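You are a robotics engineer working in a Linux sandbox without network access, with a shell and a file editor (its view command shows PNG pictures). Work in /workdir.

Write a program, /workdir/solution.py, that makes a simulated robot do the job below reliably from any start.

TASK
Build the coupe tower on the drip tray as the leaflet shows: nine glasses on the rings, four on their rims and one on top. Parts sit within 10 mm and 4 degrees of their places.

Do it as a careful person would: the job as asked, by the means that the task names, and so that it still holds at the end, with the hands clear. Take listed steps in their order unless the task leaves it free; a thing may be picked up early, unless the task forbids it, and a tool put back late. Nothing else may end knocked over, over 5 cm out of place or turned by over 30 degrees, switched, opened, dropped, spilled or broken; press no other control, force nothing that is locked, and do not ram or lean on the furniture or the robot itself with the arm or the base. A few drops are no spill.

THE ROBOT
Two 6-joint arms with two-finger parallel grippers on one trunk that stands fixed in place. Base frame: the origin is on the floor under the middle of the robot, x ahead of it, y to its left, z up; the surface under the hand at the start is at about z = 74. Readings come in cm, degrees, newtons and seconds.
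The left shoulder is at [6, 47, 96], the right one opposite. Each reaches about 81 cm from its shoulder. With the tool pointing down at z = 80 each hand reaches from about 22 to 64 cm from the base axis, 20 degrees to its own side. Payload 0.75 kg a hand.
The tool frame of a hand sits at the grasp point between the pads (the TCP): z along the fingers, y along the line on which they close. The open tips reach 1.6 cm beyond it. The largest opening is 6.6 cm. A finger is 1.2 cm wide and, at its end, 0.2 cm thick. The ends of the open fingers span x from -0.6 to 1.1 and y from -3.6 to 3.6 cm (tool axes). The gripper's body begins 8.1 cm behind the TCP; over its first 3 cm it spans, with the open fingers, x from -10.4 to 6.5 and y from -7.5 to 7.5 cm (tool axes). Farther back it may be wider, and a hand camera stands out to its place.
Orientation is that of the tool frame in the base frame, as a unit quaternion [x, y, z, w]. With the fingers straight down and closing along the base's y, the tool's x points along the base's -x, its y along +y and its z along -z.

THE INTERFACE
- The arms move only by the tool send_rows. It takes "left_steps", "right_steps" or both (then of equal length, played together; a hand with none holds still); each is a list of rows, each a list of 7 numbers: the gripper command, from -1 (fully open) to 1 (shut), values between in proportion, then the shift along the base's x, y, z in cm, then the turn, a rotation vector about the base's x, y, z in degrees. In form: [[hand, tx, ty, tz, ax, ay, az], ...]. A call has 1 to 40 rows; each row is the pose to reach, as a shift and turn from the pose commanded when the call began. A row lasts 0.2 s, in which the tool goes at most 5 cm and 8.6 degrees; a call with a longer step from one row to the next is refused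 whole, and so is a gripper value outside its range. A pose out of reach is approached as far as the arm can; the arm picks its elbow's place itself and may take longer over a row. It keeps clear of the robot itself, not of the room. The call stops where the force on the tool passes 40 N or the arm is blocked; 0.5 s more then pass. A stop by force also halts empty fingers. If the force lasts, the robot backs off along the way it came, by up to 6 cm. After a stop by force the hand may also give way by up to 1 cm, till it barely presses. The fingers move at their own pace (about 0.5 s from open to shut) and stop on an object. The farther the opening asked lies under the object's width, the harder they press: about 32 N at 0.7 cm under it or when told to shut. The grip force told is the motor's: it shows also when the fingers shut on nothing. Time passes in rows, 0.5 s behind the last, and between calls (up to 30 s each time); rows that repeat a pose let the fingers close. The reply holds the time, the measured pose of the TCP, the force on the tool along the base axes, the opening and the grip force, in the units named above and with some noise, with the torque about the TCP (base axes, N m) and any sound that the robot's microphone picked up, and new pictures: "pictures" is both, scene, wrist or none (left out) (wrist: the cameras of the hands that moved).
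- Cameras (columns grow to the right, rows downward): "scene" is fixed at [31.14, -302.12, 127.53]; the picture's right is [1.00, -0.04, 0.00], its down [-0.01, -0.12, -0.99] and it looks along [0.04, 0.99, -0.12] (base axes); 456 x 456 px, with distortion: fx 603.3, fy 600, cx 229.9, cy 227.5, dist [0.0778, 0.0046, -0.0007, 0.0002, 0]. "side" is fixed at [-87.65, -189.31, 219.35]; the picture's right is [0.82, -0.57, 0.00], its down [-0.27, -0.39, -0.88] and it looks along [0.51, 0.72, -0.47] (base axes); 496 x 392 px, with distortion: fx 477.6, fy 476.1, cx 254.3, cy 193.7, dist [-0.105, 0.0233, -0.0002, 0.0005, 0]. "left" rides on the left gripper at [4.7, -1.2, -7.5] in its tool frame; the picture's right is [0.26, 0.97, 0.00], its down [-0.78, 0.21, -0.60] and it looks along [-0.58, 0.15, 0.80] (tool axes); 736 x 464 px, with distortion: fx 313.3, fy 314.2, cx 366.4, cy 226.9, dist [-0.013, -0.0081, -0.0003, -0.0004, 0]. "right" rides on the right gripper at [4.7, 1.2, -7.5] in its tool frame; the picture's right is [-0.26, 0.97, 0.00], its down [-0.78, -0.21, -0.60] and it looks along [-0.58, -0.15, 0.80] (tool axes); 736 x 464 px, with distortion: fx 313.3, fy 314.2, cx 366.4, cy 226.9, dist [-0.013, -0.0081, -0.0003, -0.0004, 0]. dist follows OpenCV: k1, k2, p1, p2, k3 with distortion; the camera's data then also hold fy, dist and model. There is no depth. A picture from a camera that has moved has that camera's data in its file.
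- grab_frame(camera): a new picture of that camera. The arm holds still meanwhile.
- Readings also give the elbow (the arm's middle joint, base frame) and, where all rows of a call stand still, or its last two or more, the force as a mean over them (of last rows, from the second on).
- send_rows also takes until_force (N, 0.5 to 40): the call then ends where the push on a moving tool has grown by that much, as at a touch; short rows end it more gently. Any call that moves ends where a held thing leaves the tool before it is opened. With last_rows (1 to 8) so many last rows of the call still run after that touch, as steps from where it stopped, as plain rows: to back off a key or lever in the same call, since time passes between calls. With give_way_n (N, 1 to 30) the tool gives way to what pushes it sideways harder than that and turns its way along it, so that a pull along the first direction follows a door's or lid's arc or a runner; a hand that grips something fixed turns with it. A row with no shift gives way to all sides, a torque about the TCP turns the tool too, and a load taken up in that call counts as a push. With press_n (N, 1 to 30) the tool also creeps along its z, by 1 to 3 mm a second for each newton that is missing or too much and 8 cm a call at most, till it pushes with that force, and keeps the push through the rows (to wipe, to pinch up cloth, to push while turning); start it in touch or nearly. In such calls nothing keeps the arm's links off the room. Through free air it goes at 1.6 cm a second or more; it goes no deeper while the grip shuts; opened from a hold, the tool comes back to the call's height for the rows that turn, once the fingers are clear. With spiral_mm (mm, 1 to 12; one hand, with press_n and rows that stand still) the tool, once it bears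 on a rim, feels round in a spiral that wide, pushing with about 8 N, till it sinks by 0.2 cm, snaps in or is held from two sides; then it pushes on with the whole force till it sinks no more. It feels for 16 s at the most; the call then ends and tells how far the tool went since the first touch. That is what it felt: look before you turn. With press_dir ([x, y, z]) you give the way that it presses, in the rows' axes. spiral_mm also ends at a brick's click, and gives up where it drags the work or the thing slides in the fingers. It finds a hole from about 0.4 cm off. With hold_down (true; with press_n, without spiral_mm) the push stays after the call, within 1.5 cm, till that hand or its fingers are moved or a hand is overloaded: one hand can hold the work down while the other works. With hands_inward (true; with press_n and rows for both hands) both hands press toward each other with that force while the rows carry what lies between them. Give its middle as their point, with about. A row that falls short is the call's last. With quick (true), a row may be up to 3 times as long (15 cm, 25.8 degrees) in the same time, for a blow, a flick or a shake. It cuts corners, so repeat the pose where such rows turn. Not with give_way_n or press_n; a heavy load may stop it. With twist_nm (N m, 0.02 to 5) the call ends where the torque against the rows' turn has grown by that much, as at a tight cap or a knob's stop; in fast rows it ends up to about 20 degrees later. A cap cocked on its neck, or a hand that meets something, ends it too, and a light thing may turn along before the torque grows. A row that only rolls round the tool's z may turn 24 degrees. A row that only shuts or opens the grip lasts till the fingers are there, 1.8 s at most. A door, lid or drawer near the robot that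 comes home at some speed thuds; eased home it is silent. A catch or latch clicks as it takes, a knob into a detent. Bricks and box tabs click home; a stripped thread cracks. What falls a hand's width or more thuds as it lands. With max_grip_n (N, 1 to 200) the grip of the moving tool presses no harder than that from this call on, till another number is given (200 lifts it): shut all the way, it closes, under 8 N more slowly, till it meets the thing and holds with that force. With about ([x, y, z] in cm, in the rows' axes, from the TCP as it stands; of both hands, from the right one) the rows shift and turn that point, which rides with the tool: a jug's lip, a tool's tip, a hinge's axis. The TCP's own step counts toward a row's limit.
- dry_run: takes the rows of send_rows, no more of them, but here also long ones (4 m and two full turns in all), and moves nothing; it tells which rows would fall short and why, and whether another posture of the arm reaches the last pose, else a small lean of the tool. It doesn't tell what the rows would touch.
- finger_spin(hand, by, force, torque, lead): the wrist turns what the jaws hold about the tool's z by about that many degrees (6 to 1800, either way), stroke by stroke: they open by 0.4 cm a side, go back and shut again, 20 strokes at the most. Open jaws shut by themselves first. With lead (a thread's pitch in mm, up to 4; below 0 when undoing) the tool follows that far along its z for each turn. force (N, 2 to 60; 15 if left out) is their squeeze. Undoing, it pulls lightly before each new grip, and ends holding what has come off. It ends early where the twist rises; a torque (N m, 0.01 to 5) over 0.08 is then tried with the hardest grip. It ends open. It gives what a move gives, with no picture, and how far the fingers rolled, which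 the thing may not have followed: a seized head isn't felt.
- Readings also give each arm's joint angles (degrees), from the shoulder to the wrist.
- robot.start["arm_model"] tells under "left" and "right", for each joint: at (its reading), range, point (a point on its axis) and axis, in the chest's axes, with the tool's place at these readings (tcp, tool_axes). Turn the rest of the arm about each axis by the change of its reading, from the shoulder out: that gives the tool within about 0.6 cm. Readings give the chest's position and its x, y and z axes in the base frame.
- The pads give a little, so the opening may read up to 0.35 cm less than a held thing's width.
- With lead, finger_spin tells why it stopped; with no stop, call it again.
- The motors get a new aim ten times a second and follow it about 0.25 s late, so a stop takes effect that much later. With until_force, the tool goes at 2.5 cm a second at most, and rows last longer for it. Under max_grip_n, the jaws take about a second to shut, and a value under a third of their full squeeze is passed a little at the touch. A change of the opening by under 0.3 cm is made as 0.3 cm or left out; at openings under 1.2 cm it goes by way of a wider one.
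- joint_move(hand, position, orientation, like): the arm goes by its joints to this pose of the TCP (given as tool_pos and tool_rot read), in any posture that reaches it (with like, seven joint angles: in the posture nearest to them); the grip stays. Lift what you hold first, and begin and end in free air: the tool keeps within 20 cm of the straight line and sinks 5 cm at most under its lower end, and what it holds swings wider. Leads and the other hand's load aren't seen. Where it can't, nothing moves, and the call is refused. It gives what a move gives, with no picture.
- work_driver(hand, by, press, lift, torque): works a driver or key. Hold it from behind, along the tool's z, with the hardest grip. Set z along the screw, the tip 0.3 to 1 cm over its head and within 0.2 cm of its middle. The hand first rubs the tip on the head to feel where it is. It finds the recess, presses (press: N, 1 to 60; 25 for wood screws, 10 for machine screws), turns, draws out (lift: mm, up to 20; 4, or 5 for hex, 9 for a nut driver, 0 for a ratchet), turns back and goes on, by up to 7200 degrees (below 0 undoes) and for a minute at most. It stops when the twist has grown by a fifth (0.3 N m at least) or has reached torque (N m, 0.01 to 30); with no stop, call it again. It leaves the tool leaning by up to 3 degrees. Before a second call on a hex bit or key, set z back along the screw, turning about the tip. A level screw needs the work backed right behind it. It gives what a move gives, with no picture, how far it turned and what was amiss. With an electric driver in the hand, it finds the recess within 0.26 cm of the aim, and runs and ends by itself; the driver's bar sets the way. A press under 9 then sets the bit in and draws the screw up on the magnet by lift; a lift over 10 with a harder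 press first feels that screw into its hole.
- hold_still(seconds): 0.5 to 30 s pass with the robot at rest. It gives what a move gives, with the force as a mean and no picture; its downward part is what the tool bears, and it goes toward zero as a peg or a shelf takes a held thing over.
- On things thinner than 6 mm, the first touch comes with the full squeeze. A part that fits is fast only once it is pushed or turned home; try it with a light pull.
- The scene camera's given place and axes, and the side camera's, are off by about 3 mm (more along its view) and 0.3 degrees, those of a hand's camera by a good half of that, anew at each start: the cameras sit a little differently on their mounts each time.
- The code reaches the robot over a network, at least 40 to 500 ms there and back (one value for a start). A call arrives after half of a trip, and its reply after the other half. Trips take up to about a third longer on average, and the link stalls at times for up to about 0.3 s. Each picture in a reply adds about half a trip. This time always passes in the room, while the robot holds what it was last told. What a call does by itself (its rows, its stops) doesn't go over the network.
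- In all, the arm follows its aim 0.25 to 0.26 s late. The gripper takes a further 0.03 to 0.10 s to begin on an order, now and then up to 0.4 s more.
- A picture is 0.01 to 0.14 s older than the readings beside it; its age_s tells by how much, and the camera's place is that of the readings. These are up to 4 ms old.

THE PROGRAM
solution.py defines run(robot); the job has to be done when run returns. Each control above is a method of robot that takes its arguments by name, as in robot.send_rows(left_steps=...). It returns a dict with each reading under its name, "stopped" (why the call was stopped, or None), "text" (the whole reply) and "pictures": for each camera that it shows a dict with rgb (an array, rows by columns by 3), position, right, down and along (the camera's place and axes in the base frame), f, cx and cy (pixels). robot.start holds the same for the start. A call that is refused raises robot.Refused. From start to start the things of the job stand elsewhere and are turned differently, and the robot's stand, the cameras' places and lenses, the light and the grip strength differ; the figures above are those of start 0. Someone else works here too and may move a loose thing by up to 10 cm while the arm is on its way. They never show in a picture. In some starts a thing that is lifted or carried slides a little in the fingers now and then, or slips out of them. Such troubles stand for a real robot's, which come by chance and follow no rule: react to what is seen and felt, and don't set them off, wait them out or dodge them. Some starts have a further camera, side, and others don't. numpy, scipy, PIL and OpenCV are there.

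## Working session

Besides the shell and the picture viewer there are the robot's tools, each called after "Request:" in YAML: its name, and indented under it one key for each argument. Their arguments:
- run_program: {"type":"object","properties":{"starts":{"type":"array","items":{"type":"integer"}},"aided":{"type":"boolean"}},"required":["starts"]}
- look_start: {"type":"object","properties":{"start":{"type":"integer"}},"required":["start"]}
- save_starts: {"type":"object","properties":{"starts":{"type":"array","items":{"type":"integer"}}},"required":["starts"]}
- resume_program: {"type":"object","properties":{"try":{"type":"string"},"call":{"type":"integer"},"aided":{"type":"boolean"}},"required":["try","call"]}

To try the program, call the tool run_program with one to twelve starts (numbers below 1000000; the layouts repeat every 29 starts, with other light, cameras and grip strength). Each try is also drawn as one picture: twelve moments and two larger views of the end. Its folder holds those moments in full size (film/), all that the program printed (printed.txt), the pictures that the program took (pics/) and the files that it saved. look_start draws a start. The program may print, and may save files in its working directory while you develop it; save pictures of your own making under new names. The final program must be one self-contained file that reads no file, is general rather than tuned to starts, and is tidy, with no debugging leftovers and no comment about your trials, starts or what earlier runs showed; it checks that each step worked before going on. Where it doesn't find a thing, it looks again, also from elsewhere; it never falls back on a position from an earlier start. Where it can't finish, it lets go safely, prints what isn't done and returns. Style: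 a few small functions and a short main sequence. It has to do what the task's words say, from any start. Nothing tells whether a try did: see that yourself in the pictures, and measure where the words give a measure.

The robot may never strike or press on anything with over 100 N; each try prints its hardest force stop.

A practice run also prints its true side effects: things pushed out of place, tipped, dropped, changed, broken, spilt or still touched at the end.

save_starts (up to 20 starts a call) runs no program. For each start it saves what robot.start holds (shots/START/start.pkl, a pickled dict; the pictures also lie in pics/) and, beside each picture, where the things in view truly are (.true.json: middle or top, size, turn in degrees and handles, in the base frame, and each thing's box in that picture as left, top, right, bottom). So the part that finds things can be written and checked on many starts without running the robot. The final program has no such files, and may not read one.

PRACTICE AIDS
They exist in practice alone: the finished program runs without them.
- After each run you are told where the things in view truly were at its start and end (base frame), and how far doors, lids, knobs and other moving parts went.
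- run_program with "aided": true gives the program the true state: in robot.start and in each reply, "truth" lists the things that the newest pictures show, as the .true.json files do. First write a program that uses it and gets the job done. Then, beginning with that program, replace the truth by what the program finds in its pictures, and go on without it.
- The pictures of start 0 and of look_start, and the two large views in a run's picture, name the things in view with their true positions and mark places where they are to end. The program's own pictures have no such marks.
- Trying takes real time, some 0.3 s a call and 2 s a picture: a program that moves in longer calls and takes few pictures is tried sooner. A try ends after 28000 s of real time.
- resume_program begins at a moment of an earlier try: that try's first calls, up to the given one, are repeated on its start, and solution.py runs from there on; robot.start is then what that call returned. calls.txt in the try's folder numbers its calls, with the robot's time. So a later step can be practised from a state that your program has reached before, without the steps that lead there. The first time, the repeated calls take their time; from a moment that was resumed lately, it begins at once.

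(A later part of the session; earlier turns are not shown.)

```bash
cd /workdir; cat src/40_arm.py
```

```text
# ---------------------------------------------------------------- the arms

# Expected size of an arm's errors: joint offsets, shoulder shift, camera shift and turn, sag, stand tilt.
ERROR_SPREAD = np.r_[np.full(6, 3 * DEG), 3, 3, 1.5, np.full(3, 0.15), np.full(3, 0.25 * DEG),
                     np.full(3, 0.5 * DEG), np.full(2, 0.2 * DEG)]
# Half the lag that friction leaves between each joint and its command.
USUAL_PLAY = np.array([0.15, 1.15, 0.42, 0.25, 0.15, 0.2]) * DEG


def joint_errors(q, errors):
    """What has to be added to the joints' readings: fixed offsets and the sag under the arm's weight."""
    upper, fore, hand = np.moveaxis(np.sin(np.cumsum(q[..., [1, 2, 4]], -1)), -1, 0)
    sag = np.zeros(q.shape)
    sag[..., [1, 2, 4]] = np.stack([upper + 0.6 * fore, fore, hand], -1) * errors[15:18]
    return errors[:6] + sag


class Arm:
    """One arm, moved in true coordinates: its errors and its joints' friction are allowed for."""

    def __init__(self, robot, name):
        self.robot, self.name = robot, name
        self.side = 1 if name == 'left' else -1
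        self.shoulder = np.round(robot.start['chest position'], 1) + robot.start['arm_model'][name]['point'][1]
        self.errors, self.sightings = np.zeros(len(ERROR_SPREAD)), []
        self.take(robot.start)
        position, axes = self.read_pose
        camera, camera_axes = self.camera_as_read(robot.start['pictures'][name])
        self.mount = axes.T @ (camera - position), axes.T @ camera_axes
        self.opening = FULL_OPENING
        self.play = np.stack([np.zeros(6), USUAL_PLAY], 1)
        self.play_cov = np.array([np.diag([0.3 * DEG, 0.4 * b]) ** 2 for b in USUAL_PLAY])
        self.command, self.slack = self.q, np.zeros(6)

    def take(self, reply):
        """Notes the readings of a reply."""
        self.read_pose = (np.array(reply[self.name + '_tool_pos']),
                          Rotation.from_quat(reply[self.name + '_tool_rot']).as_matrix())
        self.q = inverse(self.read_pose[0] - self.shoulder, self.read_pose[1])
        self.width = reply[self.name + '_width']

    @staticmethod
    def camera_as_read(picture):
        axes = np.column_stack([picture['right'], picture['down'], picture['along']])
        return np.array(picture['position'], float), Rotation.from_matrix(axes).as_matrix()

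    def tool(self, q=None, errors=None):
        """The true pose of the tool at these joint readings."""
        q, errors = self.q if q is None else q, self.errors if errors is None else errors
        position, axes = forward(q + joint_errors(q, errors))
        stand = turn([*errors[18:20], 0])
        return self.shoulder + errors[6:9] + position @ stand.T, stand @ axes

    def camera(self, q, errors):
        """The true pose of the hand's camera at these joint readings."""
        position, axes = self.tool(q, errors)
        return position + axes @ (self.mount[0] + errors[9:12]), axes @ turn(errors[12:15]) @ self.mount[1]

    def joints(self, position, axes):
        """The joint readings at which the tool truly has this pose."""
        stand = turn([*self.errors[18:20], 0])
        q = inverse((position - self.shoulder - self.errors[6:9]) @ stand, stand.T @ axes, 12 * DEG)
        return q - joint_errors(q - self.errors[:6], self.errors)

    def look(self):
        picture = self.robot.grab_frame(camera=self.name)['pictures'][self.name]
        camera, camera_axes = self.camera_as_read(picture)
        axes = camera_axes @ self.mount[1].T
        q = inverse(camera - axes @ self.mount[0] - self.shoulder, axes)
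        return View(picture, q, self.camera(q, self.errors), self.tool(q), self.width)

    def calibrate(self, view, seen, information, tray):
        """Takes in a view in which the tray, whose pose is known, was seen at another."""
        blur = np.diag(np.r_[np.full(3, 0.03), np.full(3, 0.06 * DEG)] ** 2)
        weight = np.linalg.cholesky(np.linalg.inv(np.linalg.inv(information) + blur)).T
        self.sightings.append((view.q, view.axes.T @ (seen[0] - view.position), view.axes.T @ seen[1], *tray, weight))
        q, local, local_axes, middles, tray_axes, weights = map(np.array, zip(*self.sightings))

        def misses(errors):
            position, axes = self.camera(q, errors)
            miss = np.c_[position + apply(axes, local) - middles, turn_between(axes @ local_axes, tray_axes)]
            return np.r_[apply(weights, miss).ravel(), errors / ERROR_SPREAD]

        self.errors = least_squares(misses, self.errors, x_scale=ERROR_SPREAD, loss='soft_l1', f_scale=3).x

    def resync(self):
        """Makes the commanded pose known by commanding the present one outright."""
        position, axes = self.read_pose
        self.command, self.slack = self.q, np.zeros(6)
        try:
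            self.take(self.robot.joint_move(hand=self.name, position=position.tolist(),
                                            orientation=Rotation.from_matrix(axes).as_quat().tolist()))
        except self.robot.Refused:
            self.play_cov[:, 0, 0] += DEG ** 2

    def send(self, commands):
        """Plays joint commands as rows, one each; says whether the arm could follow them all the way."""
        position, axes = forward(self.command)
        positions, all_axes = forward(np.array(commands))
        rows = np.c_[np.full(len(commands), 1 - 2 * self.opening / FULL_OPENING), positions - position,
                     turn_between(all_axes, axes) / DEG]
        try:
            reply = self.robot.send_rows(**{self.name + '_steps': rows.tolist()})
        except self.robot.Refused as refusal:
            raise Trouble(f'a move of the {self.name} arm was refused: {refusal}') from refusal
        self.command = commands[-1]
        self.take(reply)
        fell_short = 'out of reach' in reply['text']
        if fell_short or reply['stopped']:
            self.resync()
        if reply['stopped']:
            raise Trouble(f'the {self.name} arm stopped: {reply["stopped"]}')
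        return not fell_short

    def follow(self, path, pace=3.0):
        """Goes through joint postures at pace cm a row, each command leading its joint by the play."""
        start, commands = self.q, [self.command]
        for old, new in zip([self.q, *path], path):
            count = row_count(old, new, pace)
            for q in np.linspace(old, new, count + 1)[1:]:
                self.slack = np.clip(self.slack + (new - old) / count / (0.1 * DEG), -1, 1)
                command = q + self.play[:, 0] + self.play[:, 1] * self.slack
                commands += list(np.linspace(commands[-1], command, row_count(commands[-1], command, 4.4) + 1)[1:])
        commands = commands[1:] + commands[-1:]
        if all(self.send(commands[first:first + 40]) for first in range(0, len(commands), 40)):
            self.learn_play(np.abs(self.q - start).max())

    def learn_play(self, travel):
        """A small Kalman filter for each joint: command - reading = offset + play * slack."""
        for i, (slack, cov) in enumerate(zip(self.slack, self.play_cov)):
            cov += np.diag([0.03 * DEG + 0.01 * travel, USUAL_PLAY[i] * (0.02 + 0.1 * travel)]) ** 2
            h = np.array([1, slack])
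            gain = cov @ h / (h @ cov @ h + (0.06 * DEG) ** 2)
            self.play[i] += gain * (self.command[i] - self.q[i] - h @ self.play[i])
            cov -= np.outer(gain, h @ cov)
        self.play[:, 0] = np.clip(self.play[:, 0], -4 * DEG, 4 * DEG)
        self.play[:, 1] = np.clip(self.play[:, 1], 0.3 * USUAL_PLAY, 2 * USUAL_PLAY)

    def line(self, position, axes, pace=2.0):
        """Moves the tool straight to a pose."""
        start, start_axes = self.tool()
        shares = np.linspace(0, 1, 2 + int(length(position - start) / 2))[1:, None]
        self.follow(self.joints(start + shares * (position - start),
                                turn(shares * turn_between(axes, start_axes)) @ start_axes), pace)

    def settle(self, position, axes):
        """Takes up what the tool still lacks to a pose."""
        for allowed in (0.4, 0.5, 0.6):
            if length(position - self.tool()[0]) < allowed:
                return
            self.line(position, axes, 0.8)
        if length(position - self.tool()[0]) > 0.7:
            raise Trouble(f'the {self.name} hand does not get where it should be')

    @property
    def holds(self):
        return self.opening == 0 and self.width > 0.1

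    def fingers(self, opening):
        self.opening = opening
        self.send([self.command] * 3)


def row_count(q0, q1, pace):
    """How many rows a move between two postures takes at pace cm and 1.7 * pace degrees a row."""
    positions, axes = forward(np.linspace(q0, q1, 5))
    longest = max(length(np.diff(positions, axis=0)).max(), length(turn_between(axes[1:], axes[:-1])).max() / DEG / 1.7)
    return max(1, int(np.ceil(4 * longest / pace)))
```

```bash
cd /workdir; cat src/10_head.py src/70_build.py
```

```text
"""Builds the coupe tower on the drip tray in the leaflet's order.

Each arm first calibrates itself on the tray's rings. The coupes are found by their gold rims,
pinched by the wall of the bowl, measured in the hand, set down and looked at again. One that has
been moved is searched for anew, and one that lies on its side is stood up first.
Lengths are in cm and angles in radians unless a name or comment says otherwise.
"""
from contextlib import suppress
from itertools import product

import cv2
import numpy as np
from scipy import ndimage
from scipy.optimize import least_squares
from scipy.spatial.transform import Rotation

UP = np.array([0.0, 0.0, 1.0])
DEG = np.pi / 180

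# The tray and the coupes.
TABLE_Z = 74.0
MAT_Z = TABLE_Z + 0.45
TRAY_HALF, TRAY_EDGE = 12.5, 1.6
RING_PITCH, RING_RADIUS = 7.7, 3.1
HEIGHT, BOWL_RADIUS, STEM_DROP = 8.9, 3.7, 5.7
WALL_RADIUS, WALL_SLOPE = 3.38, 14 * DEG        # the bowl's wall as it lies between the pads
BAND_RADIUS, BAND_DROP = 3.58, 0.16             # the middle line of the gold band on the rim
BAND_CUT = np.array([[3.46, -0.12], [3.5, -0.035], [3.58, 0], [3.66, -0.035],    # its outline: radius, height
                     [3.7, -0.12], [3.63, -0.36], [3.5, -0.2]])

# The arms.
UPPER_ARM, FOREARM, HAND = 30.594, 30.0, 20.0
FULL_OPENING = 6.6
PAD_MIDDLE = np.array([0.2, 0, 0.9])            # in the tool frame
TRUNK_CORNER = np.array([17.2, np.inf, 86.0])   # the robot keeps its hands from getting behind and below this


class Trouble(Exception):
    """A step did not work."""


# ---------------------------------------------------------------- geometry

def turn(vector):
    """The rotation matrix, or matrices, of a rotation vector or an array of them."""
    vector = np.array(vector, float)
    return Rotation.from_rotvec(vector.reshape(-1, 3)).as_matrix().reshape(*vector.shape, 3)


def turn_between(new, old):
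    return Rotation.from_matrix(new @ np.swapaxes(old, -1, -2)).as_rotvec()


def about_z(angle):
    return turn(np.multiply.outer(angle, UP))


def about_y(angle):
    return turn(np.multiply.outer(angle, [0.0, 1.0, 0.0]))


def length(vectors):
    return np.linalg.norm(vectors, axis=-1)


def unit(vectors):
    return vectors / (length(vectors)[..., None] + 1e-12)


def direction(vector):
    return np.arctan2(vector[1], vector[0])


def apply(matrices, vectors):
    return np.einsum('...ij,...j->...i', matrices, vectors)


def forward(q):
    """Tool position (from the shoulder) and axes for joint angles q[..., 6]."""
    heading = about_z(q[..., 0])
    upper, fore = heading @ about_y(q[..., 1]), heading @ about_y(q[..., 1] + q[..., 2])
    axes = fore @ about_z(q[..., 3]) @ about_y(q[..., 4]) @ about_z(q[..., 5])
    return upper[..., 2] * UPPER_ARM + fore[..., 2] * FOREARM + axes[..., 2] * HAND, axes


def inverse(position, axes, least_elbow=0.0):
    """Joint angles, elbow up and wrist bent down; out of reach, the arm stretches toward the pose."""
    wrist = position - axes[..., 2] * HAND
    heading = np.arctan2(wrist[..., 1], wrist[..., 0])
    cosine = (length(wrist) ** 2 - UPPER_ARM ** 2 - FOREARM ** 2) / (2 * UPPER_ARM * FOREARM)
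    elbow = np.arccos(np.clip(cosine, -1, np.cos(least_elbow)))
    pitch = (np.arctan2(length(wrist[..., :2]), wrist[..., 2])
             - np.arctan2(FOREARM * np.sin(elbow), UPPER_ARM + FOREARM * np.cos(elbow)))
    rest = np.swapaxes(about_z(heading) @ about_y(pitch + elbow), -1, -2) @ axes
    return np.stack([heading, pitch, elbow, np.arctan2(rest[..., 1, 2], rest[..., 0, 2]),
                     np.arccos(np.clip(rest[..., 2, 2], -1, 1)),
                     np.arctan2(rest[..., 2, 1], -rest[..., 2, 0])], -1)


def joint_margin(q):
    """How far a posture is from joint limits, a straight elbow and a straight wrist."""
    low = np.array([-120, -70, 18, -125, 14, -168]) * DEG
    high = np.array([120, 78, 150, 125, 120, 168]) * DEG
    return np.minimum(q - low, high - q).min(-1)


# ---------------------------------------------------------------- taking stock

# Where to look for coupes: so far ahead of the tray's middle and so far to the arm's side of it.
FIRST_SPOTS = [(-8, 24), (8, 24), (22, 28), (18, 42), (4, 40), (-10, 40)]
MORE_SPOTS = [(8, 6), (-6, 6), (-20, 4), (-18, 20), (0, 18), (14, 18),
              (14, 34), (30, 38), (10, 52), (-4, 52), (-18, 36), (0, 32)]


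def look_at(arm, point, height, roll=0):
    arm.follow([posture_to_see(arm, point, height, roll=roll * arm.side * DEG)], 4.0)
    return arm.look()


def survey(arms, table, roll=0):
    """Looks over the table from more and more places; says whether all the coupes are accounted for."""
    rims = []
    for spots, height, more_roll in ((FIRST_SPOTS, 28, 0), (MORE_SPOTS, 32, 0), (FIRST_SPOTS + MORE_SPOTS, 32, 50)):
        views = []
        for arm in arms:
            for x, y in spots:
                views.append(look_at(arm, table.tray[0] + [x, y * arm.side, HEIGHT], height, roll + more_roll))
            park(arm)
        rims += [rim for view in views for rim in search_standing(view)]
        if not table.take_stock(rims):
            rims += search_lying(views, table.tray[0])
        if table.take_stock(rims):
            return True
    return False


def inspect(arm, table, last):
    """Measures the coupe just set down, and any of its layer that has stirred; strikes off those that are gone."""
    steps = [last] + [step for step in table.tower if step != last and STEPS[step][2] == STEPS[last][2]]
    before = {step: table.tower.pop(step, None) for step in steps}
    for roll, target in product((0, 50, -50), steps):
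        if target not in table.tower:
            view = look_at(arm, table.place(target), 22, roll)
            rim = best_rim(view, table.place(target), spread=LOOSE)
            if rim.found and rim.in_view > 0.7 and abs(rim.middle[2] - table.place(target)[2]) < 1:
                table.tower[target] = rim
            for step in set(steps[1:]) - set(table.tower):
                rim = fit_rim(view, before[step].middle)
                if rim.found and length(rim.middle - before[step].middle) < 0.3:
                    table.tower[step] = before[step]
    park(arm)


# ---------------------------------------------------------------- moving a coupe

def pick_up(move):
    """Closes in on the coupe, by sight where its rim can be seen, and shuts the fingers on it."""
    arm = move.arm
    arm.fingers(PINCH_OPENING)
    arm.follow([arm.joints(*move.grip.pose(move.gate(max(move.rim[2], CARRY_Z - 7)), move.spin, 9))], 4.0)
    for back in (9, 4, 2.2, 0.7, 0):
        arm.line(*move.grip.pose(move.rim, move.spin, back), 3.0 if back > 3 else 1.0)
        if back != 0.7 and move.grip.shows_rim(arm, back):
            rim = best_rim(arm.look(), move.rim, coupe_axes(move.spin), LOOSE if move.lies else STANDING)
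            if not rim.found or length(rim.middle - move.rim) > (1.5 if back or move.lies else 0.6):
                raise Trouble('a coupe is not where it was')
            move.rim, move.spin = rim.middle, rim.tipping + UP * move.spin
    arm.settle(*move.grip.pose(move.rim, move.spin))
    arm.fingers(0)
    if not arm.holds:
        raise Trouble('the fingers shut on nothing')


def measure_grip(move, is_new=False):
    """Sees how the coupe sits in the fingers just now."""
    if not move.arm.holds:
        raise Trouble('the coupe has left the fingers')
    if not move.grip.shows_rim(move.arm):
        return
    view = move.arm.look()
    position, axes = view.tool
    glass = axes @ move.grip.axes.T
    middle = position - glass @ move.grip.offset
    held, slid = fit_rim(view, middle, glass, HELD_FAST), best_rim(view, middle, glass, SLID)
    rim = slid if is_new or slid.traced > held.traced + 0.08 else held
    if rim.found:
        move.grip = Grip(rim.axes.T @ (position - rim.middle), rim.axes.T @ axes)


def carry(move):
    """Lifts the coupe and brings it to just above its place; returns its spin there."""
    arm = move.arm
    position, axes = arm.tool()
    arm.line(position + UP * (0.8 if move.is_nudge else 2), axes, 1.0)
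    measure_grip(move, is_new=True)
    if not move.is_nudge:
        arm.line(*move.grip.pose(np.array([*move.rim[:2], CARRY_Z]), move.spin))
        measure_grip(move)
    rims, spins, _ = move.route()
    arm.follow(arm.joints(*move.grip.pose(rims, spins)))
    return spins[-1]


def lower(move, place, spin):
    """Eases the coupe down, coming in from the free side, till its foot touches."""
    for height in (1.2, 0.4, -0.1):
        measure_grip(move)
        move.arm.line(*move.grip.pose(place + UP * height + move.free_side * 0.35 * max(height, 0), spin), 0.8)
    measure_grip(move)
    move.arm.settle(*move.grip.pose(place - 0.1 * UP, spin))


def let_go(arm):
    """Opens the fingers and draws them out along their length."""
    arm.fingers(PINCH_OPENING)
    position, axes = arm.tool()
    for back, pace in ((1.0, 0.8), (3, 1.0), (9, 3.0)):
        arm.line(position - back * axes[:, 2], axes, pace)


def take_back(move):
    """Retraces the route with a coupe that is still held, and lowers it where it stood."""
    arm = move.arm
    path = arm.joints(*move.grip.pose(*move.route()[:2]))
    arm.follow(path[length(path - arm.q).argmin()::-1])
    arm.line(*move.grip.pose(move.rim + UP * (1 if move.is_nudge else 3), move.spin))
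    lower(move, move.rim, move.spin)


def bring(move):
    """Makes one move; says whether it went through. Either way it ends with an empty hand."""
    try:
        pick_up(move)
        lower(move, move.place, carry(move))
        return True
    except Trouble as trouble:
        print(f'Trying again: {trouble}.')
        move.table.mishaps.append(move.arm.tool()[0])
        for _ in range(3):
            with suppress(Trouble):
                if move.arm.holds:
                    take_back(move)
                break
        return False
    finally:
        let_go(move.arm)


# ---------------------------------------------------------------- the job

IN_FRONT = np.array([45, 0, MAT_Z])        # the middle of the hands' reach, where the search begins


def prepare(arms, table):
    """Gets the hands up, finds the tray and calibrates both arms on it."""
    for arm in arms:
        arm.resync()
        position, axes = arm.tool()
        arm.line(np.maximum(position, [-np.inf, -np.inf, 102]), axes, 3.0)
        park(arm)
    for _ in range(3):
        for arm in arms:
            arm.errors, arm.sightings = 0 * arm.errors, []
        table.tray = find_tray(arms[0], IN_FRONT)
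        if all(calibrate(arm, table) for arm in arms):
            return
    raise Trouble('the arms could not be calibrated on the rings')


def fill(arms, table, step, attempt):
    """One attempt at a step's place, after which it is known again where the coupes are."""
    at_hand = [rim for rim in table.spare if table.from_tray(rim.middle)[1] * table.side(step) > 0 and not rim.lies]
    if step not in table.tower and not at_hand:
        survey(arms, table)
    move = plan(arms, table, step)
    placed = bring(move) and not move.is_detour
    table.spare = [rim for rim in table.spare if length(rim.middle - move.rim) > 4]
    if not placed:
        park(move.arm)
    if step == 0 and len(table.tower) < 2:
        placed &= tray_stays(move.arm, table)
    expected = {*table.tower, step} if placed else {*table.tower}
    inspect(move.arm, table, step)
    gone = expected - {*table.tower}
    if gone or not placed:
        if not survey(arms, table, roll=-20 * attempt % 60) and gone:
            raise Trouble('a coupe has gone from the tower')


def build(arms, table):
    """Fills the places in the leaflet's order, and resets any coupe that does not sit well."""
    attempts, step = [0] * len(STEPS), 0
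    while wrong := [s for s in range(len(STEPS)) if not table.sits_well(s, strictly=s == step and attempts[s] < 3)]:
        step = step if step in wrong and table.in_the_way(step) else wrong[0]
        if attempts[step] == 7:
            raise Trouble(f'coupe {step + 1} could not be set in its place')
        fill(arms, table, step, attempts[step])
        attempts[step] += 1


def run(robot):
    arms, table = [Arm(robot, 'left'), Arm(robot, 'right')], Table()
    try:
        prepare(arms, table)
        survey(arms, table)
        build(arms, table)
        print('The tower stands.')
    except (Trouble, robot.Refused) as trouble:
        print(f'Not done: {trouble}. {len(table.tower)} of {len(STEPS)} coupes are in the tower.')
        for arm in arms:
            with suppress(Trouble):
                let_go(arm)
                park(arm)
```

```bash
cd /workdir; cat src/50_survey.py src/60_plan.py; sed -n 1,80p dev/mock.py; cat dev/e13.py; cat dev/build.sh
```

```text
# ---------------------------------------------------------------- looking round

# The views of the tray for calibration: height in cm, then swing, roll and lean in degrees.
TRAY_VIEWS = [(32, 0, 0, 10), (28, 20, 50, 15), (23, -15, 95, 25), (32, 10, 130, 10), (23, 25, 80, 35),
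              (25, -25, 20, 30), (23, 10, -40, 10), (34, -20, -90, 25), (24, 15, -100, 30), (26, 0, -80, 10)]


def posture_to_see(arm, point, height, swing=0.0, roll=0.0, lean=0.0):
    """A posture whose camera, about height above a point, has it in the part clear of the fingers."""
    toward = point - arm.shoulder
    leans, pulls = (a.ravel() for a in np.meshgrid(np.arange(-20, 51, 5) * DEG, np.arange(0, 21, 2.0)))
    axes = about_z(direction(toward) + swing) @ about_y(np.pi - leans) @ about_z(roll)
    ray = axes @ arm.mount[1] @ unit(np.array([0, -0.33, 1]))
    position = point + ray * height / ray[:, 2:] - axes @ arm.mount[0] - pulls[:, None] * unit(toward * [1, 1, 0])
    q = arm.joints(position, axes)
    cost = np.abs(leans - lean) / DEG + 3 * pulls + 50 * np.maximum(10 - joint_margin(q) / DEG, 0)
    return q[cost.argmin()]


def park(arm):
    """Draws the arm back, high over its own side of the table."""
    arm.follow([np.array([-15 * arm.side, -2, 88, 0, 85, 0]) * DEG], 4.0)


def find_tray(arm, around):
    """Looks about a point till the rings are seen; returns the tray's middle and axes."""
    for x, y in ((0, 0), (10, 0), (-10, 0), (0, 18), (0, -18), (15, 15), (15, -15)):
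        spot = around + [x, y, 0]
        for _ in range(3):
            arm.follow([posture_to_see(arm, spot, 32, lean=10 * DEG)], 4.0)
            view = arm.look()
            middle, axes, _, shares = fit_tray(view, *search_tray(view, spot, 22))
            spot = np.array([*middle[:2], MAT_Z])
            if (shares > 0.4).sum() >= 7:
                return spot, about_z(direction(axes[:, 0]))
            if shares.mean() < 0.25:
                break
    raise Trouble('the drip tray was not found')


def tray_stays(arm, table):
    """Says whether the tray is still where it was; if not, its new place is taken."""
    middle, axes = find_tray(arm, table.tray[0])
    if length(middle - table.tray[0]) < 0.5 and length(turn_between(axes, table.tray[1])) < 2 * DEG:
        return True
    table.tray, table.tower = (middle, axes), {}
    return False


def calibrate(arm, table):
    """Views the empty tray from many postures, from which the arm learns its errors; says whether it did."""
    for height, swing, roll, lean in TRAY_VIEWS:
        arm.follow([posture_to_see(arm, table.tray[0], height, swing * DEG, roll * DEG, lean * DEG)], 4.0)
        view = arm.look()
        guess = search_tray(view, table.tray[0], 3.5) if len(arm.sightings) < 3 else table.tray
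        middle, axes, information, shares = fit_tray(view, *guess)
        if shares.sum() > 3:
            arm.calibrate(view, (middle, axes), information, table.tray)
    done = len(arm.sightings) >= 6 and tray_stays(arm, table)
    park(arm)
    return done

# ---------------------------------------------------------------- planning

# The leaflet's order, as row (far first), column and layer.
STEPS = [(row, column, 0) for row in (1, 0, -1) for column in (0, 1, -1)]
STEPS += [(row, column, 1) for row in (0.5, -0.5) for column in (0.5, -0.5)] + [(0, 0, 2)]
PITCH = RING_PITCH + 0.2                   # leaves a little more air between the bowls
CARRY_Z = MAT_Z + 2 * HEIGHT + 2.5         # a carried rim: its foot clears the coupes that stand
PINCH_OPENING = 2.3
WORK_HALF, OTHER_THINGS = 49.0, 13.0       # this far aside from the tray, other things stand this high


class Table:
    """What is where: the tray (middle, axes), the spare coupes' rims and, by step, those in the tower."""

    def __init__(self):
        self.tray, self.spare, self.tower = None, [], {}
        self.mishaps = []                      # where a hand was when a move went wrong

    def place(self, step, pitch=PITCH):
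        """Where the middle of a step's rim belongs."""
        row, column, layer = STEPS[step]
        return self.tray[0] + self.tray[1] @ [row * pitch, column * pitch, (layer + 1) * HEIGHT]

    def from_tray(self, points):
        return (points - self.tray[0]) @ self.tray[1]

    def tops(self, but):
        """The tops of all coupes but the one whose rim is at a point; one that lies counts twice."""
        others = [rim for rim in (*self.spare, *self.tower.values()) if length(rim.middle - but) > 4]
        tops = [rim.middle + UP * BOWL_RADIUS * rim.lies for rim in others]
        return np.reshape(tops + [rim.foot + UP * BOWL_RADIUS for rim in others if rim.lies], (-1, 3))

    def room(self, points, but):
        """How far it is from points to the nearest coupe, up to what is ample."""
        return length((points[..., None, :] - self.tops(but))[..., :2]).min(-1, initial=16)

    def side(self, step):
        """The side whose arm should fill a step's place; the middle ones are shared out."""
        row, column, layer = STEPS[step]
        nearer = 1 if self.tray[0][1] > 0 else -1
        return np.sign(column) or (nearer if row == 1 or layer == 2 else -nearer)

    def free_side(self, step, side):
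        """The way from a step's place toward the robot and outward, as far as no neighbour stands there."""
        row, column, layer = STEPS[step]
        taken, outward = [STEPS[other] for other in self.tower], np.sign(column) or side
        is_free = [(row - 1, column, layer) not in taken, (row, column + outward, layer) not in taken, False]
        return self.tray[1] @ unit(np.array([-1, outward, 0]) * is_free)

    def free_spot(self, side, rim, z):
        """A handy place with room around it, on one side of the tray, for this rim at height z."""
        spots = np.array([[x, y * side, z - MAT_Z] for x in range(-12, 9, 2) for y in range(21, 38, 2)])
        spots, handy = self.tray[0] + spots @ self.tray[1].T, [38, self.tray[0][1] + 29 * side, z]
        return spots[np.argmax(self.room(spots, rim) - 0.1 * length(spots - handy))]

    def in_the_way(self, step):
        """The spare coupes that stand or lie on a step's place."""
        return [rim for rim in self.spare
                if length((np.array([rim.middle, rim.foot]) - self.place(step))[:, :2]).min() < 2 * BOWL_RADIUS]

    def take_stock(self, rims):
        """Keeps the best seen of these rims as the spares; says whether all coupes are accounted for."""
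        known = list(self.tower.values())
        for rim in sorted(rims, key=lambda rim: -rim.traced):
            if all(length(rim.middle - other.middle) > 5.8 for other in known):
                known.append(rim)
        self.spare = known[len(self.tower):len(STEPS)]
        return len(known) >= len(STEPS)

    def sits_well(self, step, strictly):
        """Whether a step's coupe is within the task's limits or, strictly, also leaves its neighbours room."""
        rim = self.tower.get(step)
        if rim is None or strictly and length((rim.middle - self.place(step))[:2]) > 0.42:
            return False
        return length(rim.middle - self.place(step, RING_PITCH)) < 0.9 and rim.tilt < 4 * DEG


def coupe_axes(spin):
    """A spin is the heading toward which a coupe is tipped, how far, and its turn about the stem."""
    heading, tilt, yaw = np.moveaxis(spin, -1, 0)
    return about_z(heading) @ about_y(tilt) @ about_z(yaw - heading)


class Grip:
    """The tool's pose against a coupe, measured from the middle of its rim."""

    def __init__(self, offset, axes, by_stem=False):
        self.offset, self.axes, self.by_stem = offset, axes, by_stem

    def pose(self, rim, spin, back=0.0):
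        """The tool's pose at a coupe, drawn back by so much along the fingers."""
        axes = coupe_axes(spin)
        return rim + apply(axes, self.offset - np.multiply.outer(back, self.axes[:, 2])), axes @ self.axes

    def shows_rim(self, arm, back=0.0):
        """Whether the hand's camera looks into the bowl steeply enough to measure the rim."""
        return not self.by_stem and unit(self.offset + self.axes @ (arm.mount[0] - [0, 0, back]))[2] > 0.18


def pinch(arm, lean):
    """One finger inside the bowl's wall and one outside. Leaning along the rim, they reach on to keep off it."""
    out, slope = np.array([0.0, -arm.side, 0.0]), WALL_SLOPE * np.cos(lean)
    down = -UP * np.cos(slope) - out * np.sin(slope)
    y = -arm.side * (out * np.cos(slope) - UP * np.sin(slope))
    z = down * np.cos(lean) - np.array([np.sin(lean), 0, 0])
    axes = np.column_stack([np.cross(y, z), y, z])
    onward = np.array([-0.45 * np.tan(lean) * abs(np.tan(lean)), 0, 0])
    return Grip(out * WALL_RADIUS + down * 0.7 + onward - axes @ PAD_MIDDLE, axes)


def stem_grip(lean, roll):
    """The fingers across the stem of a coupe that lies, leaning along it."""
    axes = about_y(np.pi / 2 + lean) @ about_z(roll)
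    return Grip(-UP * STEM_DROP - axes @ PAD_MIDDLE, axes, by_stem=True)


def grips(arm, rim):
    """The ways to take a coupe, each with what speaks against it. The stem serves only to shift one that lies."""
    leans = (-44, 44, -51, 51, -58, 58) if rim.lies else (0, -12, 12, -22, 22, -30, -37, -44, -51, -58)
    stems = product((0, -22, 22), (0, 180)) if rim.lies else ()
    return ([((lean / 20) ** 2 + 15 * (abs(lean) > 40), pinch(arm, lean * DEG)) for lean in leans]
            + [(30 + abs(lean) / 3, stem_grip(lean * DEG, roll * DEG)) for lean, roll in stems])


def hand_points():
    """Points on the hand (tool frame) and the room that each should keep."""
    fingers = np.vstack([np.linspace(FINGER[0], FINGER[1], 6), FINGER[2:4]]).reshape(-1, 3) + [0, PINCH_OPENING / 2, 0]
    rail = [[x, y, -8.1] for x in (-3, 3) for y in (2.5, 5, 7.5)]
    corners = (-6, -8.1), (-8.9, -8.1), (-10.4, -9.5), (-10.4, -13), (6.5, -8.1), (5.3, -6.8)
    cameras = [[x, y, z] for x, z in corners for y in (0, 2.3)]
    wrist = [[x, 3.5, z] for x in (-4, 4) for z in (-14, -19, -24)]
    half = np.vstack([fingers, rail, cameras, wrist])
    points = np.vstack([half, half * [1, -1, 1]])
    return points, np.clip(1.0 - 0.2 * points[:, 2], 1.0, 2.5)


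HAND_POINTS, HAND_ROOM = hand_points()


def hand_at(position, axes):
    return position[..., None, :] + HAND_POINTS @ np.swapaxes(axes, -1, -2)


def strain(arm, position, axes):
    """What speaks against tool poses on the robot's part: joint limits, the trunk, a hand far from upright."""
    q = arm.joints(position, axes)
    margin = joint_margin(q) / DEG
    into_trunk = (TRUNK_CORNER - arm.shoulder - hand_at(*forward(q))).min(-1).max(-1)
    return (np.maximum(12 - margin, 0) ** 2 / 10 + 4 * np.maximum(into_trunk + 2.5, 0) ** 2
            + 1000 * ((margin < 0) | (into_trunk > 0)) + 10 * (1 + axes[..., 2, 2]))


def crowding(table, tops, rim, position, axes):
    """What speaks against tool poses at a rim on the table's part: coupes, the leaflet, whatever else is there."""
    points = hand_at(position, axes)
    apart = points[..., None, :] - tops[length(tops[:, :2] - rim[:2]) < 32]
    gap = np.hypot(np.maximum(length(apart[..., :2]) - BOWL_RADIUS, 0), np.maximum(apart[..., 2], 0)).min(-1, initial=9)
    (ahead, aside, high), own = np.moveaxis(table.from_tray(points), -1, 0), table.from_tray(rim)
    floor = (TABLE_Z + TRAY_EDGE * (np.maximum(abs(ahead), abs(aside)) < TRAY_HALF + 1)
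             + OTHER_THINGS * (abs(aside) > max(WORK_HALF, abs(own[1]) + 4)))
    squeeze = np.maximum(1 - np.minimum(gap, points[..., 2] - floor) / HAND_ROOM, 0).max(-1)
    into_leaflet = np.minimum(np.minimum(ahead - 13 - 0.15 * high, 29 - high),
                              min(abs(own[1]), 40) - abs(aside) if own[0] > 13 else 9)
    return (60 * squeeze ** 2 + 1000 * (squeeze > 0.8) + np.maximum(into_leaflet, 0).max(-1) ** 2 / 2
            + sum(6 * (length(position - mishap) < 2.5) for mishap in table.mishaps))


class Move:
    """A coupe's way to a step's place, or to a free spot if it is to go aside or the grip leans too far."""

    def __init__(self, arm, table, step, rim, grip, aside):
        self.arm, self.table, self.grip = arm, table, grip
        self.rim, self.lies, self.is_detour = rim.middle, rim.lies, aside or -grip.axes[2, 2] < np.cos(41 * DEG)
        self.place, self.free_side, self.cost = table.place(step), table.free_side(step, arm.side), 0
        if self.is_detour:
            self.place = table.free_spot(arm.side, self.rim, TABLE_Z + (BOWL_RADIUS if grip.by_stem else HEIGHT))
            self.free_side = np.zeros(3)
            self.cost = 700 * max(8.5 + 1.5 * grip.by_stem - table.room(self.place, self.rim), 0)
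        self.is_nudge = length(self.rim - self.place) < 3
        above = [*self.rim[:2], self.rim[2] + 1 if self.is_nudge else CARRY_Z]
        spins, costs = self.spins_at(self.rim, above, rim.tipping)
        self.spin, self.cost = spins[costs.argmin()], self.cost + costs.min()
        if grip.by_stem:
            self.place += about_z(self.end_tipping()[0])[:, 0] * HEIGHT / 2       # so that its middle is on the spot

    def spins_at(self, rim, above, tipping):
        """All spins of the coupe at a spot, and what speaks against going in, out and above it with each."""
        ahead = tipping[0] if self.grip.by_stem else direction(rim - self.arm.shoulder)
        yaws = np.arange(-175, 176, 7) * DEG
        spins = tipping + np.outer(ahead + yaws, UP)
        poses = self.grip.pose(np.array([rim, rim, rim, rim, above]), spins[:, None], np.array([0, 2, 5, 9, 0]))
        costs = (strain(self.arm, *poses) + crowding(self.table, self.table.tops(but=self.rim), rim, *poses)).max(1)
        return spins, costs + ndimage.uniform_filter1d(np.minimum(costs - costs.min(), 30), 3) / 2 + yaws ** 2 / 6

    def end_tipping(self):
        """Upright, unless it is held by the stem: then it stays on its side and comes to face outward."""
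        heading, tilt, _ = self.spin
        to_outward = (110 * DEG * self.arm.side - heading + np.pi) % (2 * np.pi) - np.pi
        return np.array([heading + np.clip(to_outward, -2, 2), tilt, 0] if self.grip.by_stem else [heading, 0, 0])

    def gate(self, z):
        """A point in front of the leaflet, on the way from the coupe to the shoulder."""
        toward = (self.arm.shoulder - self.rim) * [1, 1, 0]
        return np.array([*self.rim[:2], z]) + toward * max(self.rim[0] - self.table.tray[0][0] - 2, 0) / -toward[0]

    def way(self):
        """Points from above the coupe's spot to beside its place, each with the share of the turning done."""
        gate, entry, tops = self.gate(0), self.place + 4 * self.free_side, self.table.tops(but=self.rim)
        passed = length((np.linspace(gate, entry, 30)[:, None] - tops)[..., :2]).min(0) < 2 * BOWL_RADIUS + 2
        z = max(CARRY_Z + HEIGHT * self.lies, self.place[2] + 3, *(tops[passed, 2] + HEIGHT + 2.5))
        corners = np.array([[*self.rim[:2], CARRY_Z, 0], [*gate[:2], z, 0], [*entry[:2], z, 1],
                            [*(self.place + 1.2 * self.free_side + 3 * UP), 1]])
        counts = 2 + (length(np.diff(corners, axis=0) * [1, 1, 1, 25]) / 3).astype(int)
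        way = np.vstack([corners[0], *(np.linspace(*leg)[1:] for leg in zip(corners, corners[1:], counts))])
        return way[:, :3], way[:, 3:]

    def route(self):
        """The rims and the best spins along the way, and what speaks against them."""
        if self.is_nudge:
            return self.place[None] + UP, self.spin[None], 1000 * self.is_detour
        rims, shares = self.way()
        ends, costs = self.spins_at(self.place, rims[shares.argmax()], self.end_tipping())
        spins = self.spin + shares * (ends[:, None] - self.spin)
        q = self.arm.joints(*self.grip.pose(rims, spins))
        margin, jump = joint_margin(q).min(1) / DEG, np.abs(np.diff(q, axis=1)).max((1, 2)) / DEG
        costs += np.maximum(12 - margin, 0) ** 2 / 20 + 1000 * ((margin < -3) | (jump > 50))
        return rims, spins[costs.argmin()], costs.min()


def rank(arm, table, step, rim):
    """Low for a coupe on the tray, for one that stands handy and for the arm whose turn it is."""
    ends = table.from_tray(np.array([rim.middle, rim.foot]))[:, :2]
    on_tray, aside = np.abs(ends).max(1).min() < RING_PITCH + 2 * BOWL_RADIUS, ends[0, 1] * arm.side
    ease = min(abs(aside) - 16, 3 * (60 - length((rim.middle - arm.shoulder)[:2])))
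    return 100 * (arm.side != table.side(step)) + 100 * (aside < -10) + 300 * (not on_tray) + 30 * rim.lies + ease / 2


def best_move(arms, table, step, rims, aside=False):
    """The handiest move of any of these coupes, if there is one."""
    options = [(rank(arm, table, step, rim) + cost, arm, rim, grip)
               for arm in arms for rim in rims for cost, grip in grips(arm, rim)]
    best = (900, None)
    for cost, arm, rim, grip in sorted(options, key=lambda option: option[0]):
        if cost < best[0]:
            move = Move(arm, table, step, rim, grip, aside)
            cost += move.cost + (move.route()[2] if cost + move.cost < best[0] else 0)
            best = min(best, (cost, move), key=lambda option: option[0])
    return best[1]


def plan(arms, table, step):
    """The next move toward filling a step's place. If a coupe in the way is hemmed in, its neighbour goes aside."""
    in_the_way = table.in_the_way(step)
    move = best_move(arms, table, step, [table.tower[step]] if step in table.tower else in_the_way or table.spare)
    if move is None and in_the_way and len(table.tower) < len(RING_MIDDLES):
        stem = (in_the_way[0].middle + in_the_way[0].foot) / 2
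        others = [rim for rim in (*table.spare, *table.tower.values()) if rim not in in_the_way]
        move = best_move(arms, table, step, sorted(others, key=lambda rim: length(rim.middle - stem))[:1], aside=True)
    if move is None:
        raise Trouble('no coupe can be brought to the next place')
    return move
# kinematic dry run of the planner and all motions on the 29 layouts, with true obstacles
import json,glob,sys,time,pickle
src=''.join(open(f).read() for f in sorted(glob.glob('/workdir/src/*.py')))
exec(compile(src,'src','exec'))
np.set_printoptions(precision=1,suppress=True,linewidth=220)
def note(*a,**k): pass
def layout(s):
    T={}
    for f in glob.glob(f'/workdir/shots/{s}/pics/*.true.json'):
        for t in json.load(open(f))['things']: T[(t['name'],tuple(t['centre']))]=t
    T=list(T.values())
    tr=[t for t in T if t['name']=='drip tray']; tray=np.array((tr[0]['centre'][:2] if tr else [48.5,7])+[MAT_Z])
    lf=[t for t in T if t['name'].startswith('tower')]
    lf=(np.array(lf[0]['centre']),(lf[0]['yaw']+90)*DEG) if lf else (np.array([tray[0]+27,tray[1],87.3]),0)
    return tray,lf,[np.array(t['centre'][:2]+[82.9]) for t in T if t['name']=='coupe'],pickle.load(open(f'/workdir/shots/{s}/start.pkl','rb'))
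def leaf_gap(P,lf):
    l=(P-[*lf[0][:2],74])@about_z(lf[1]); x,y,z=l.T
    def seg(a,b):
        a,b=np.array(a),np.array(b); p=np.c_[x,z]; t=np.clip((p-a)@(b-a)/((b-a)@(b-a)),0,1); return length(p-a-t[:,None]*(b-a))
    d=np.minimum(seg((-9.65,0),(LT,26.5)),seg((9.65,0),(LT,26.5)))
    d[(z<26.5)&(x>-9.65+(LT+9.65)*z/26.5)&(x<9.65+(LT-9.65)*z/26.5)]=0
    return np.hypot(d,np.maximum(abs(y)-21,0)).min()
LT=2.0
def cyl_gap(P,rims):
    if not len(rims): return 99
    a=P[:,None]-np.array(rims); r=length(a[...,:2]); z=a[...,2]
    return np.hypot(np.maximum(r-3.7,0),np.maximum(z,0)).min()
class R:
    Refused=Exception
class MArm(Arm):
    def resync(s): pass
    def settle(s,*a): pass
    def fingers(s,o):
        s.opening=o; s.width=max(o,.35); W=s.W; p,a=s.tool()
        if o==0:
            i=int(length(np.array(W['g'])-p).argmin()); g=W['g'].pop(i); W['held']=(a.T@(g-p),a.T)
        elif W['held'] is not None:
            W['g'].append(p+a@W['held'][0]); W['held']=None
    def follow(s,path,pace=3):
        W=s.W; by=sys._getframe(1); by=by.f_back if by.f_code.co_name in('line',) else by; name=by.f_code.co_name
        if name in('look_at','park'): name+='<'+by.f_back.f_code.co_name
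        for old,new in zip([s.q,*path],path):
            n=row_count(old,new,2.0); W['rows']+=row_count(old,new,pace)
            for q in np.linspace(old,new,n+1)[1:]:
                p,a=s.tool(q); H=HAND_POINTS.copy(); f=H[:,2]>-6.7; H[f,1]+=np.sign(H[f,1])*(s.opening-PINCH_OPENING)/2
                wr=p-a[:,2]*20; el=s.shoulder+(about_z(q[0])@about_y(q[1]))[:,2]*UPPER_ARM
                P=np.vstack([p+H@a.T,np.linspace(wr,el,8)-UP*4])
                G=W['g']; near=[g for g in G if not(name in('pick_up','let_go','put_down') and length(np.cross(g-p,a[:,2]))<4.6 and (g-p)@a[:,2]>-1.5)]
                def rec(k,v):
                    if v<W['min'].get(k,(99,))[0]: W['min'][k]=(round(float(v),1),name,len([g for g in G if abs(g[:2]-W['tray'][:2]).max()<10]))
                rec('tip',cyl_gap(P[:len(H)][f],near)); rec('body',cyl_gap(np.vstack([P[:len(H)][~f],P[len(H):]]),G)); rec('leaf',leaf_gap(P,W['lf'])); rec('trunk',-(TRUNK_CORNER-s.shoulder-hand_at(*forward(q))).min(-1).max()); rec('joint',joint_margin(q)/DEG if name not in('rise','park<run') or W['n'] else 99)
                if W['held'] is not None:
                    g=p+a@W['held'][0]; Q=np.vstack([g+circle(16)*3.7,g+circle(16)*3-UP*8.9]); rec('gleaf',leaf_gap(Q,W['lf']))
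                    if length(g-W['place'])>3.2: rec('glass',cyl_gap(Q,G))
        s.q=path[-1]
    def look(s):
        v=R(); v.tool=s.tool(); v.index=0; v.arm=s; return v
def best_rim(view,middle,axes=np.eye(3),*a,**k): return Rim(middle,axes,1,1)
fit_rim=best_rim
def search_standing(view): return [Rim(g,np.eye(3),1,1) for g in view.arm.W['g'] if abs(g[2]-82.9)<1]
def search_lying(*a): return []
def calibrate_mock(arm,tray):
    for height, swing, roll, lean in [(32, 0, 0, 10), (28, 20, 50, 15), (23, -15, 95, 25), (32, 10, 130, 10), (23, 25, 80, 35), (25, -25, 20, 30),(23, 10, -40, 10), (34, -20, -90, 25), (24, 15, -100, 30), (26, 0, -80, 10)]:
        arm.follow([posture_to_see(arm, tray[0], height, swing * DEG, roll * DEG, lean * DEG)], 4.0)
def sim(s,verbose=False):
    tray,lf,G,st=layout(s); r=R(); r.start=st
    W=dict(g=list(G),held=None,lf=lf,min={},rows=0,tray=tray,n=0)
    arms=[MArm(r,n) for n in('left','right')]
    for a in arms: a.W=W; p,ax=a.tool(); a.line(np.maximum(p,[-999,-999,102]),ax); park(a)
    W['n']=1
    t=Table(); t.tray=(tray,np.eye(3))
    for a in arms: calibrate_mock(a,t.tray); park(a)
    survey(arms,t); out=[]; t0=time.time()
    while len(t.tower)<len(G):
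        step=len(t.tower); assert len(out)<20; m=plan(arms,t,step); W['place']=m.place
        lean=np.arcsin(-m.grip.axes[0,2])/DEG; out.append(f"{m.arm.name[0]}{lean:.0f}:{m.cost:.0f}+{m.route()[2]:.0f}")
        pick_up(m); lower(m,m.place,carry(m)); let_go(m.arm)
        t.spare=[g for g in t.spare if length(g.middle-m.rim)>4]; t.tower.update({} if m.is_detour else {step:Rim(m.place,np.eye(3),1,1)}); t.spare+=[Rim(m.place,np.eye(3),1,1)]*int(m.is_detour)
        look_at(m.arm,m.place,22); park(m.arm)
    print(s,len(G),W['rows'],round(time.time()-t0),' '.join(out)); print('   ',W['min'],flush=True)

# experiment: at some steps the fingers open at a chance point of the lift or the carry
_carry, _fill, _survey2 = carry, fill, survey
STATE = dict(drop=False, rng=None, done=set(), last=None)
def fill(arms, table, step, attempt):
    STATE['rng'] = STATE['rng'] or np.random.default_rng(int(abs(table.spare[0].middle[0]) * 1000))
    STATE.setdefault('steps', set(STATE['rng'].choice(14, 3, replace=False).tolist()))
    STATE['drop'] = step in STATE['steps'] - STATE['done']
    if STATE['drop']: STATE['done'].add(step); STATE['step'] = step
    return _fill(arms, table, step, attempt)
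def survey(arms, table, **k):
    if STATE['done']:
        robot = arms[0].robot
        T = [(t['centre'], t['tilt']) for t in robot.grab_frame(camera='scene')['truth'] if t['name'] == 'coupe' and t['tilt'] > 3]
        if T != STATE['last']: print('   truth call', robot.n, T)
        STATE['last'] = T
    return _survey2(arms, table, **k)
def carry(move):
    if not STATE['drop'] or move.lies or move.is_nudge: return _carry(move)
    arm, rng = move.arm, STATE['rng']
    arm.line(*move.grip.pose(move.rim + UP * 2, move.spin)); measure_grip(move, True)
    if rng.random() < 0.5:
        arm.line(*move.grip.pose(np.array([*move.rim[:2], rng.uniform(move.rim[2] + 3, CARRY_Z)]), move.spin))
    else:
        arm.line(*move.grip.pose(np.array([*move.rim[:2], CARRY_Z]), move.spin))
        rims, spins, _ = move.route(); k = rng.integers(1, len(rims))
        arm.follow(arm.joints(*move.grip.pose(rims[:k + 1], spins[:k + 1])))
    arm.fingers(PINCH_OPENING); print('DROP step', STATE['step'], 'tool at', move.table.from_tray(arm.tool()[0]).round(1))
    raise Trouble('test drop')
#!/bin/bash
cd /workdir; cat src/*.py dev/harness.py > solution.py; python3 -c "import ast;ast.parse(open('solution.py').read())"; wc -l solution.py
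```

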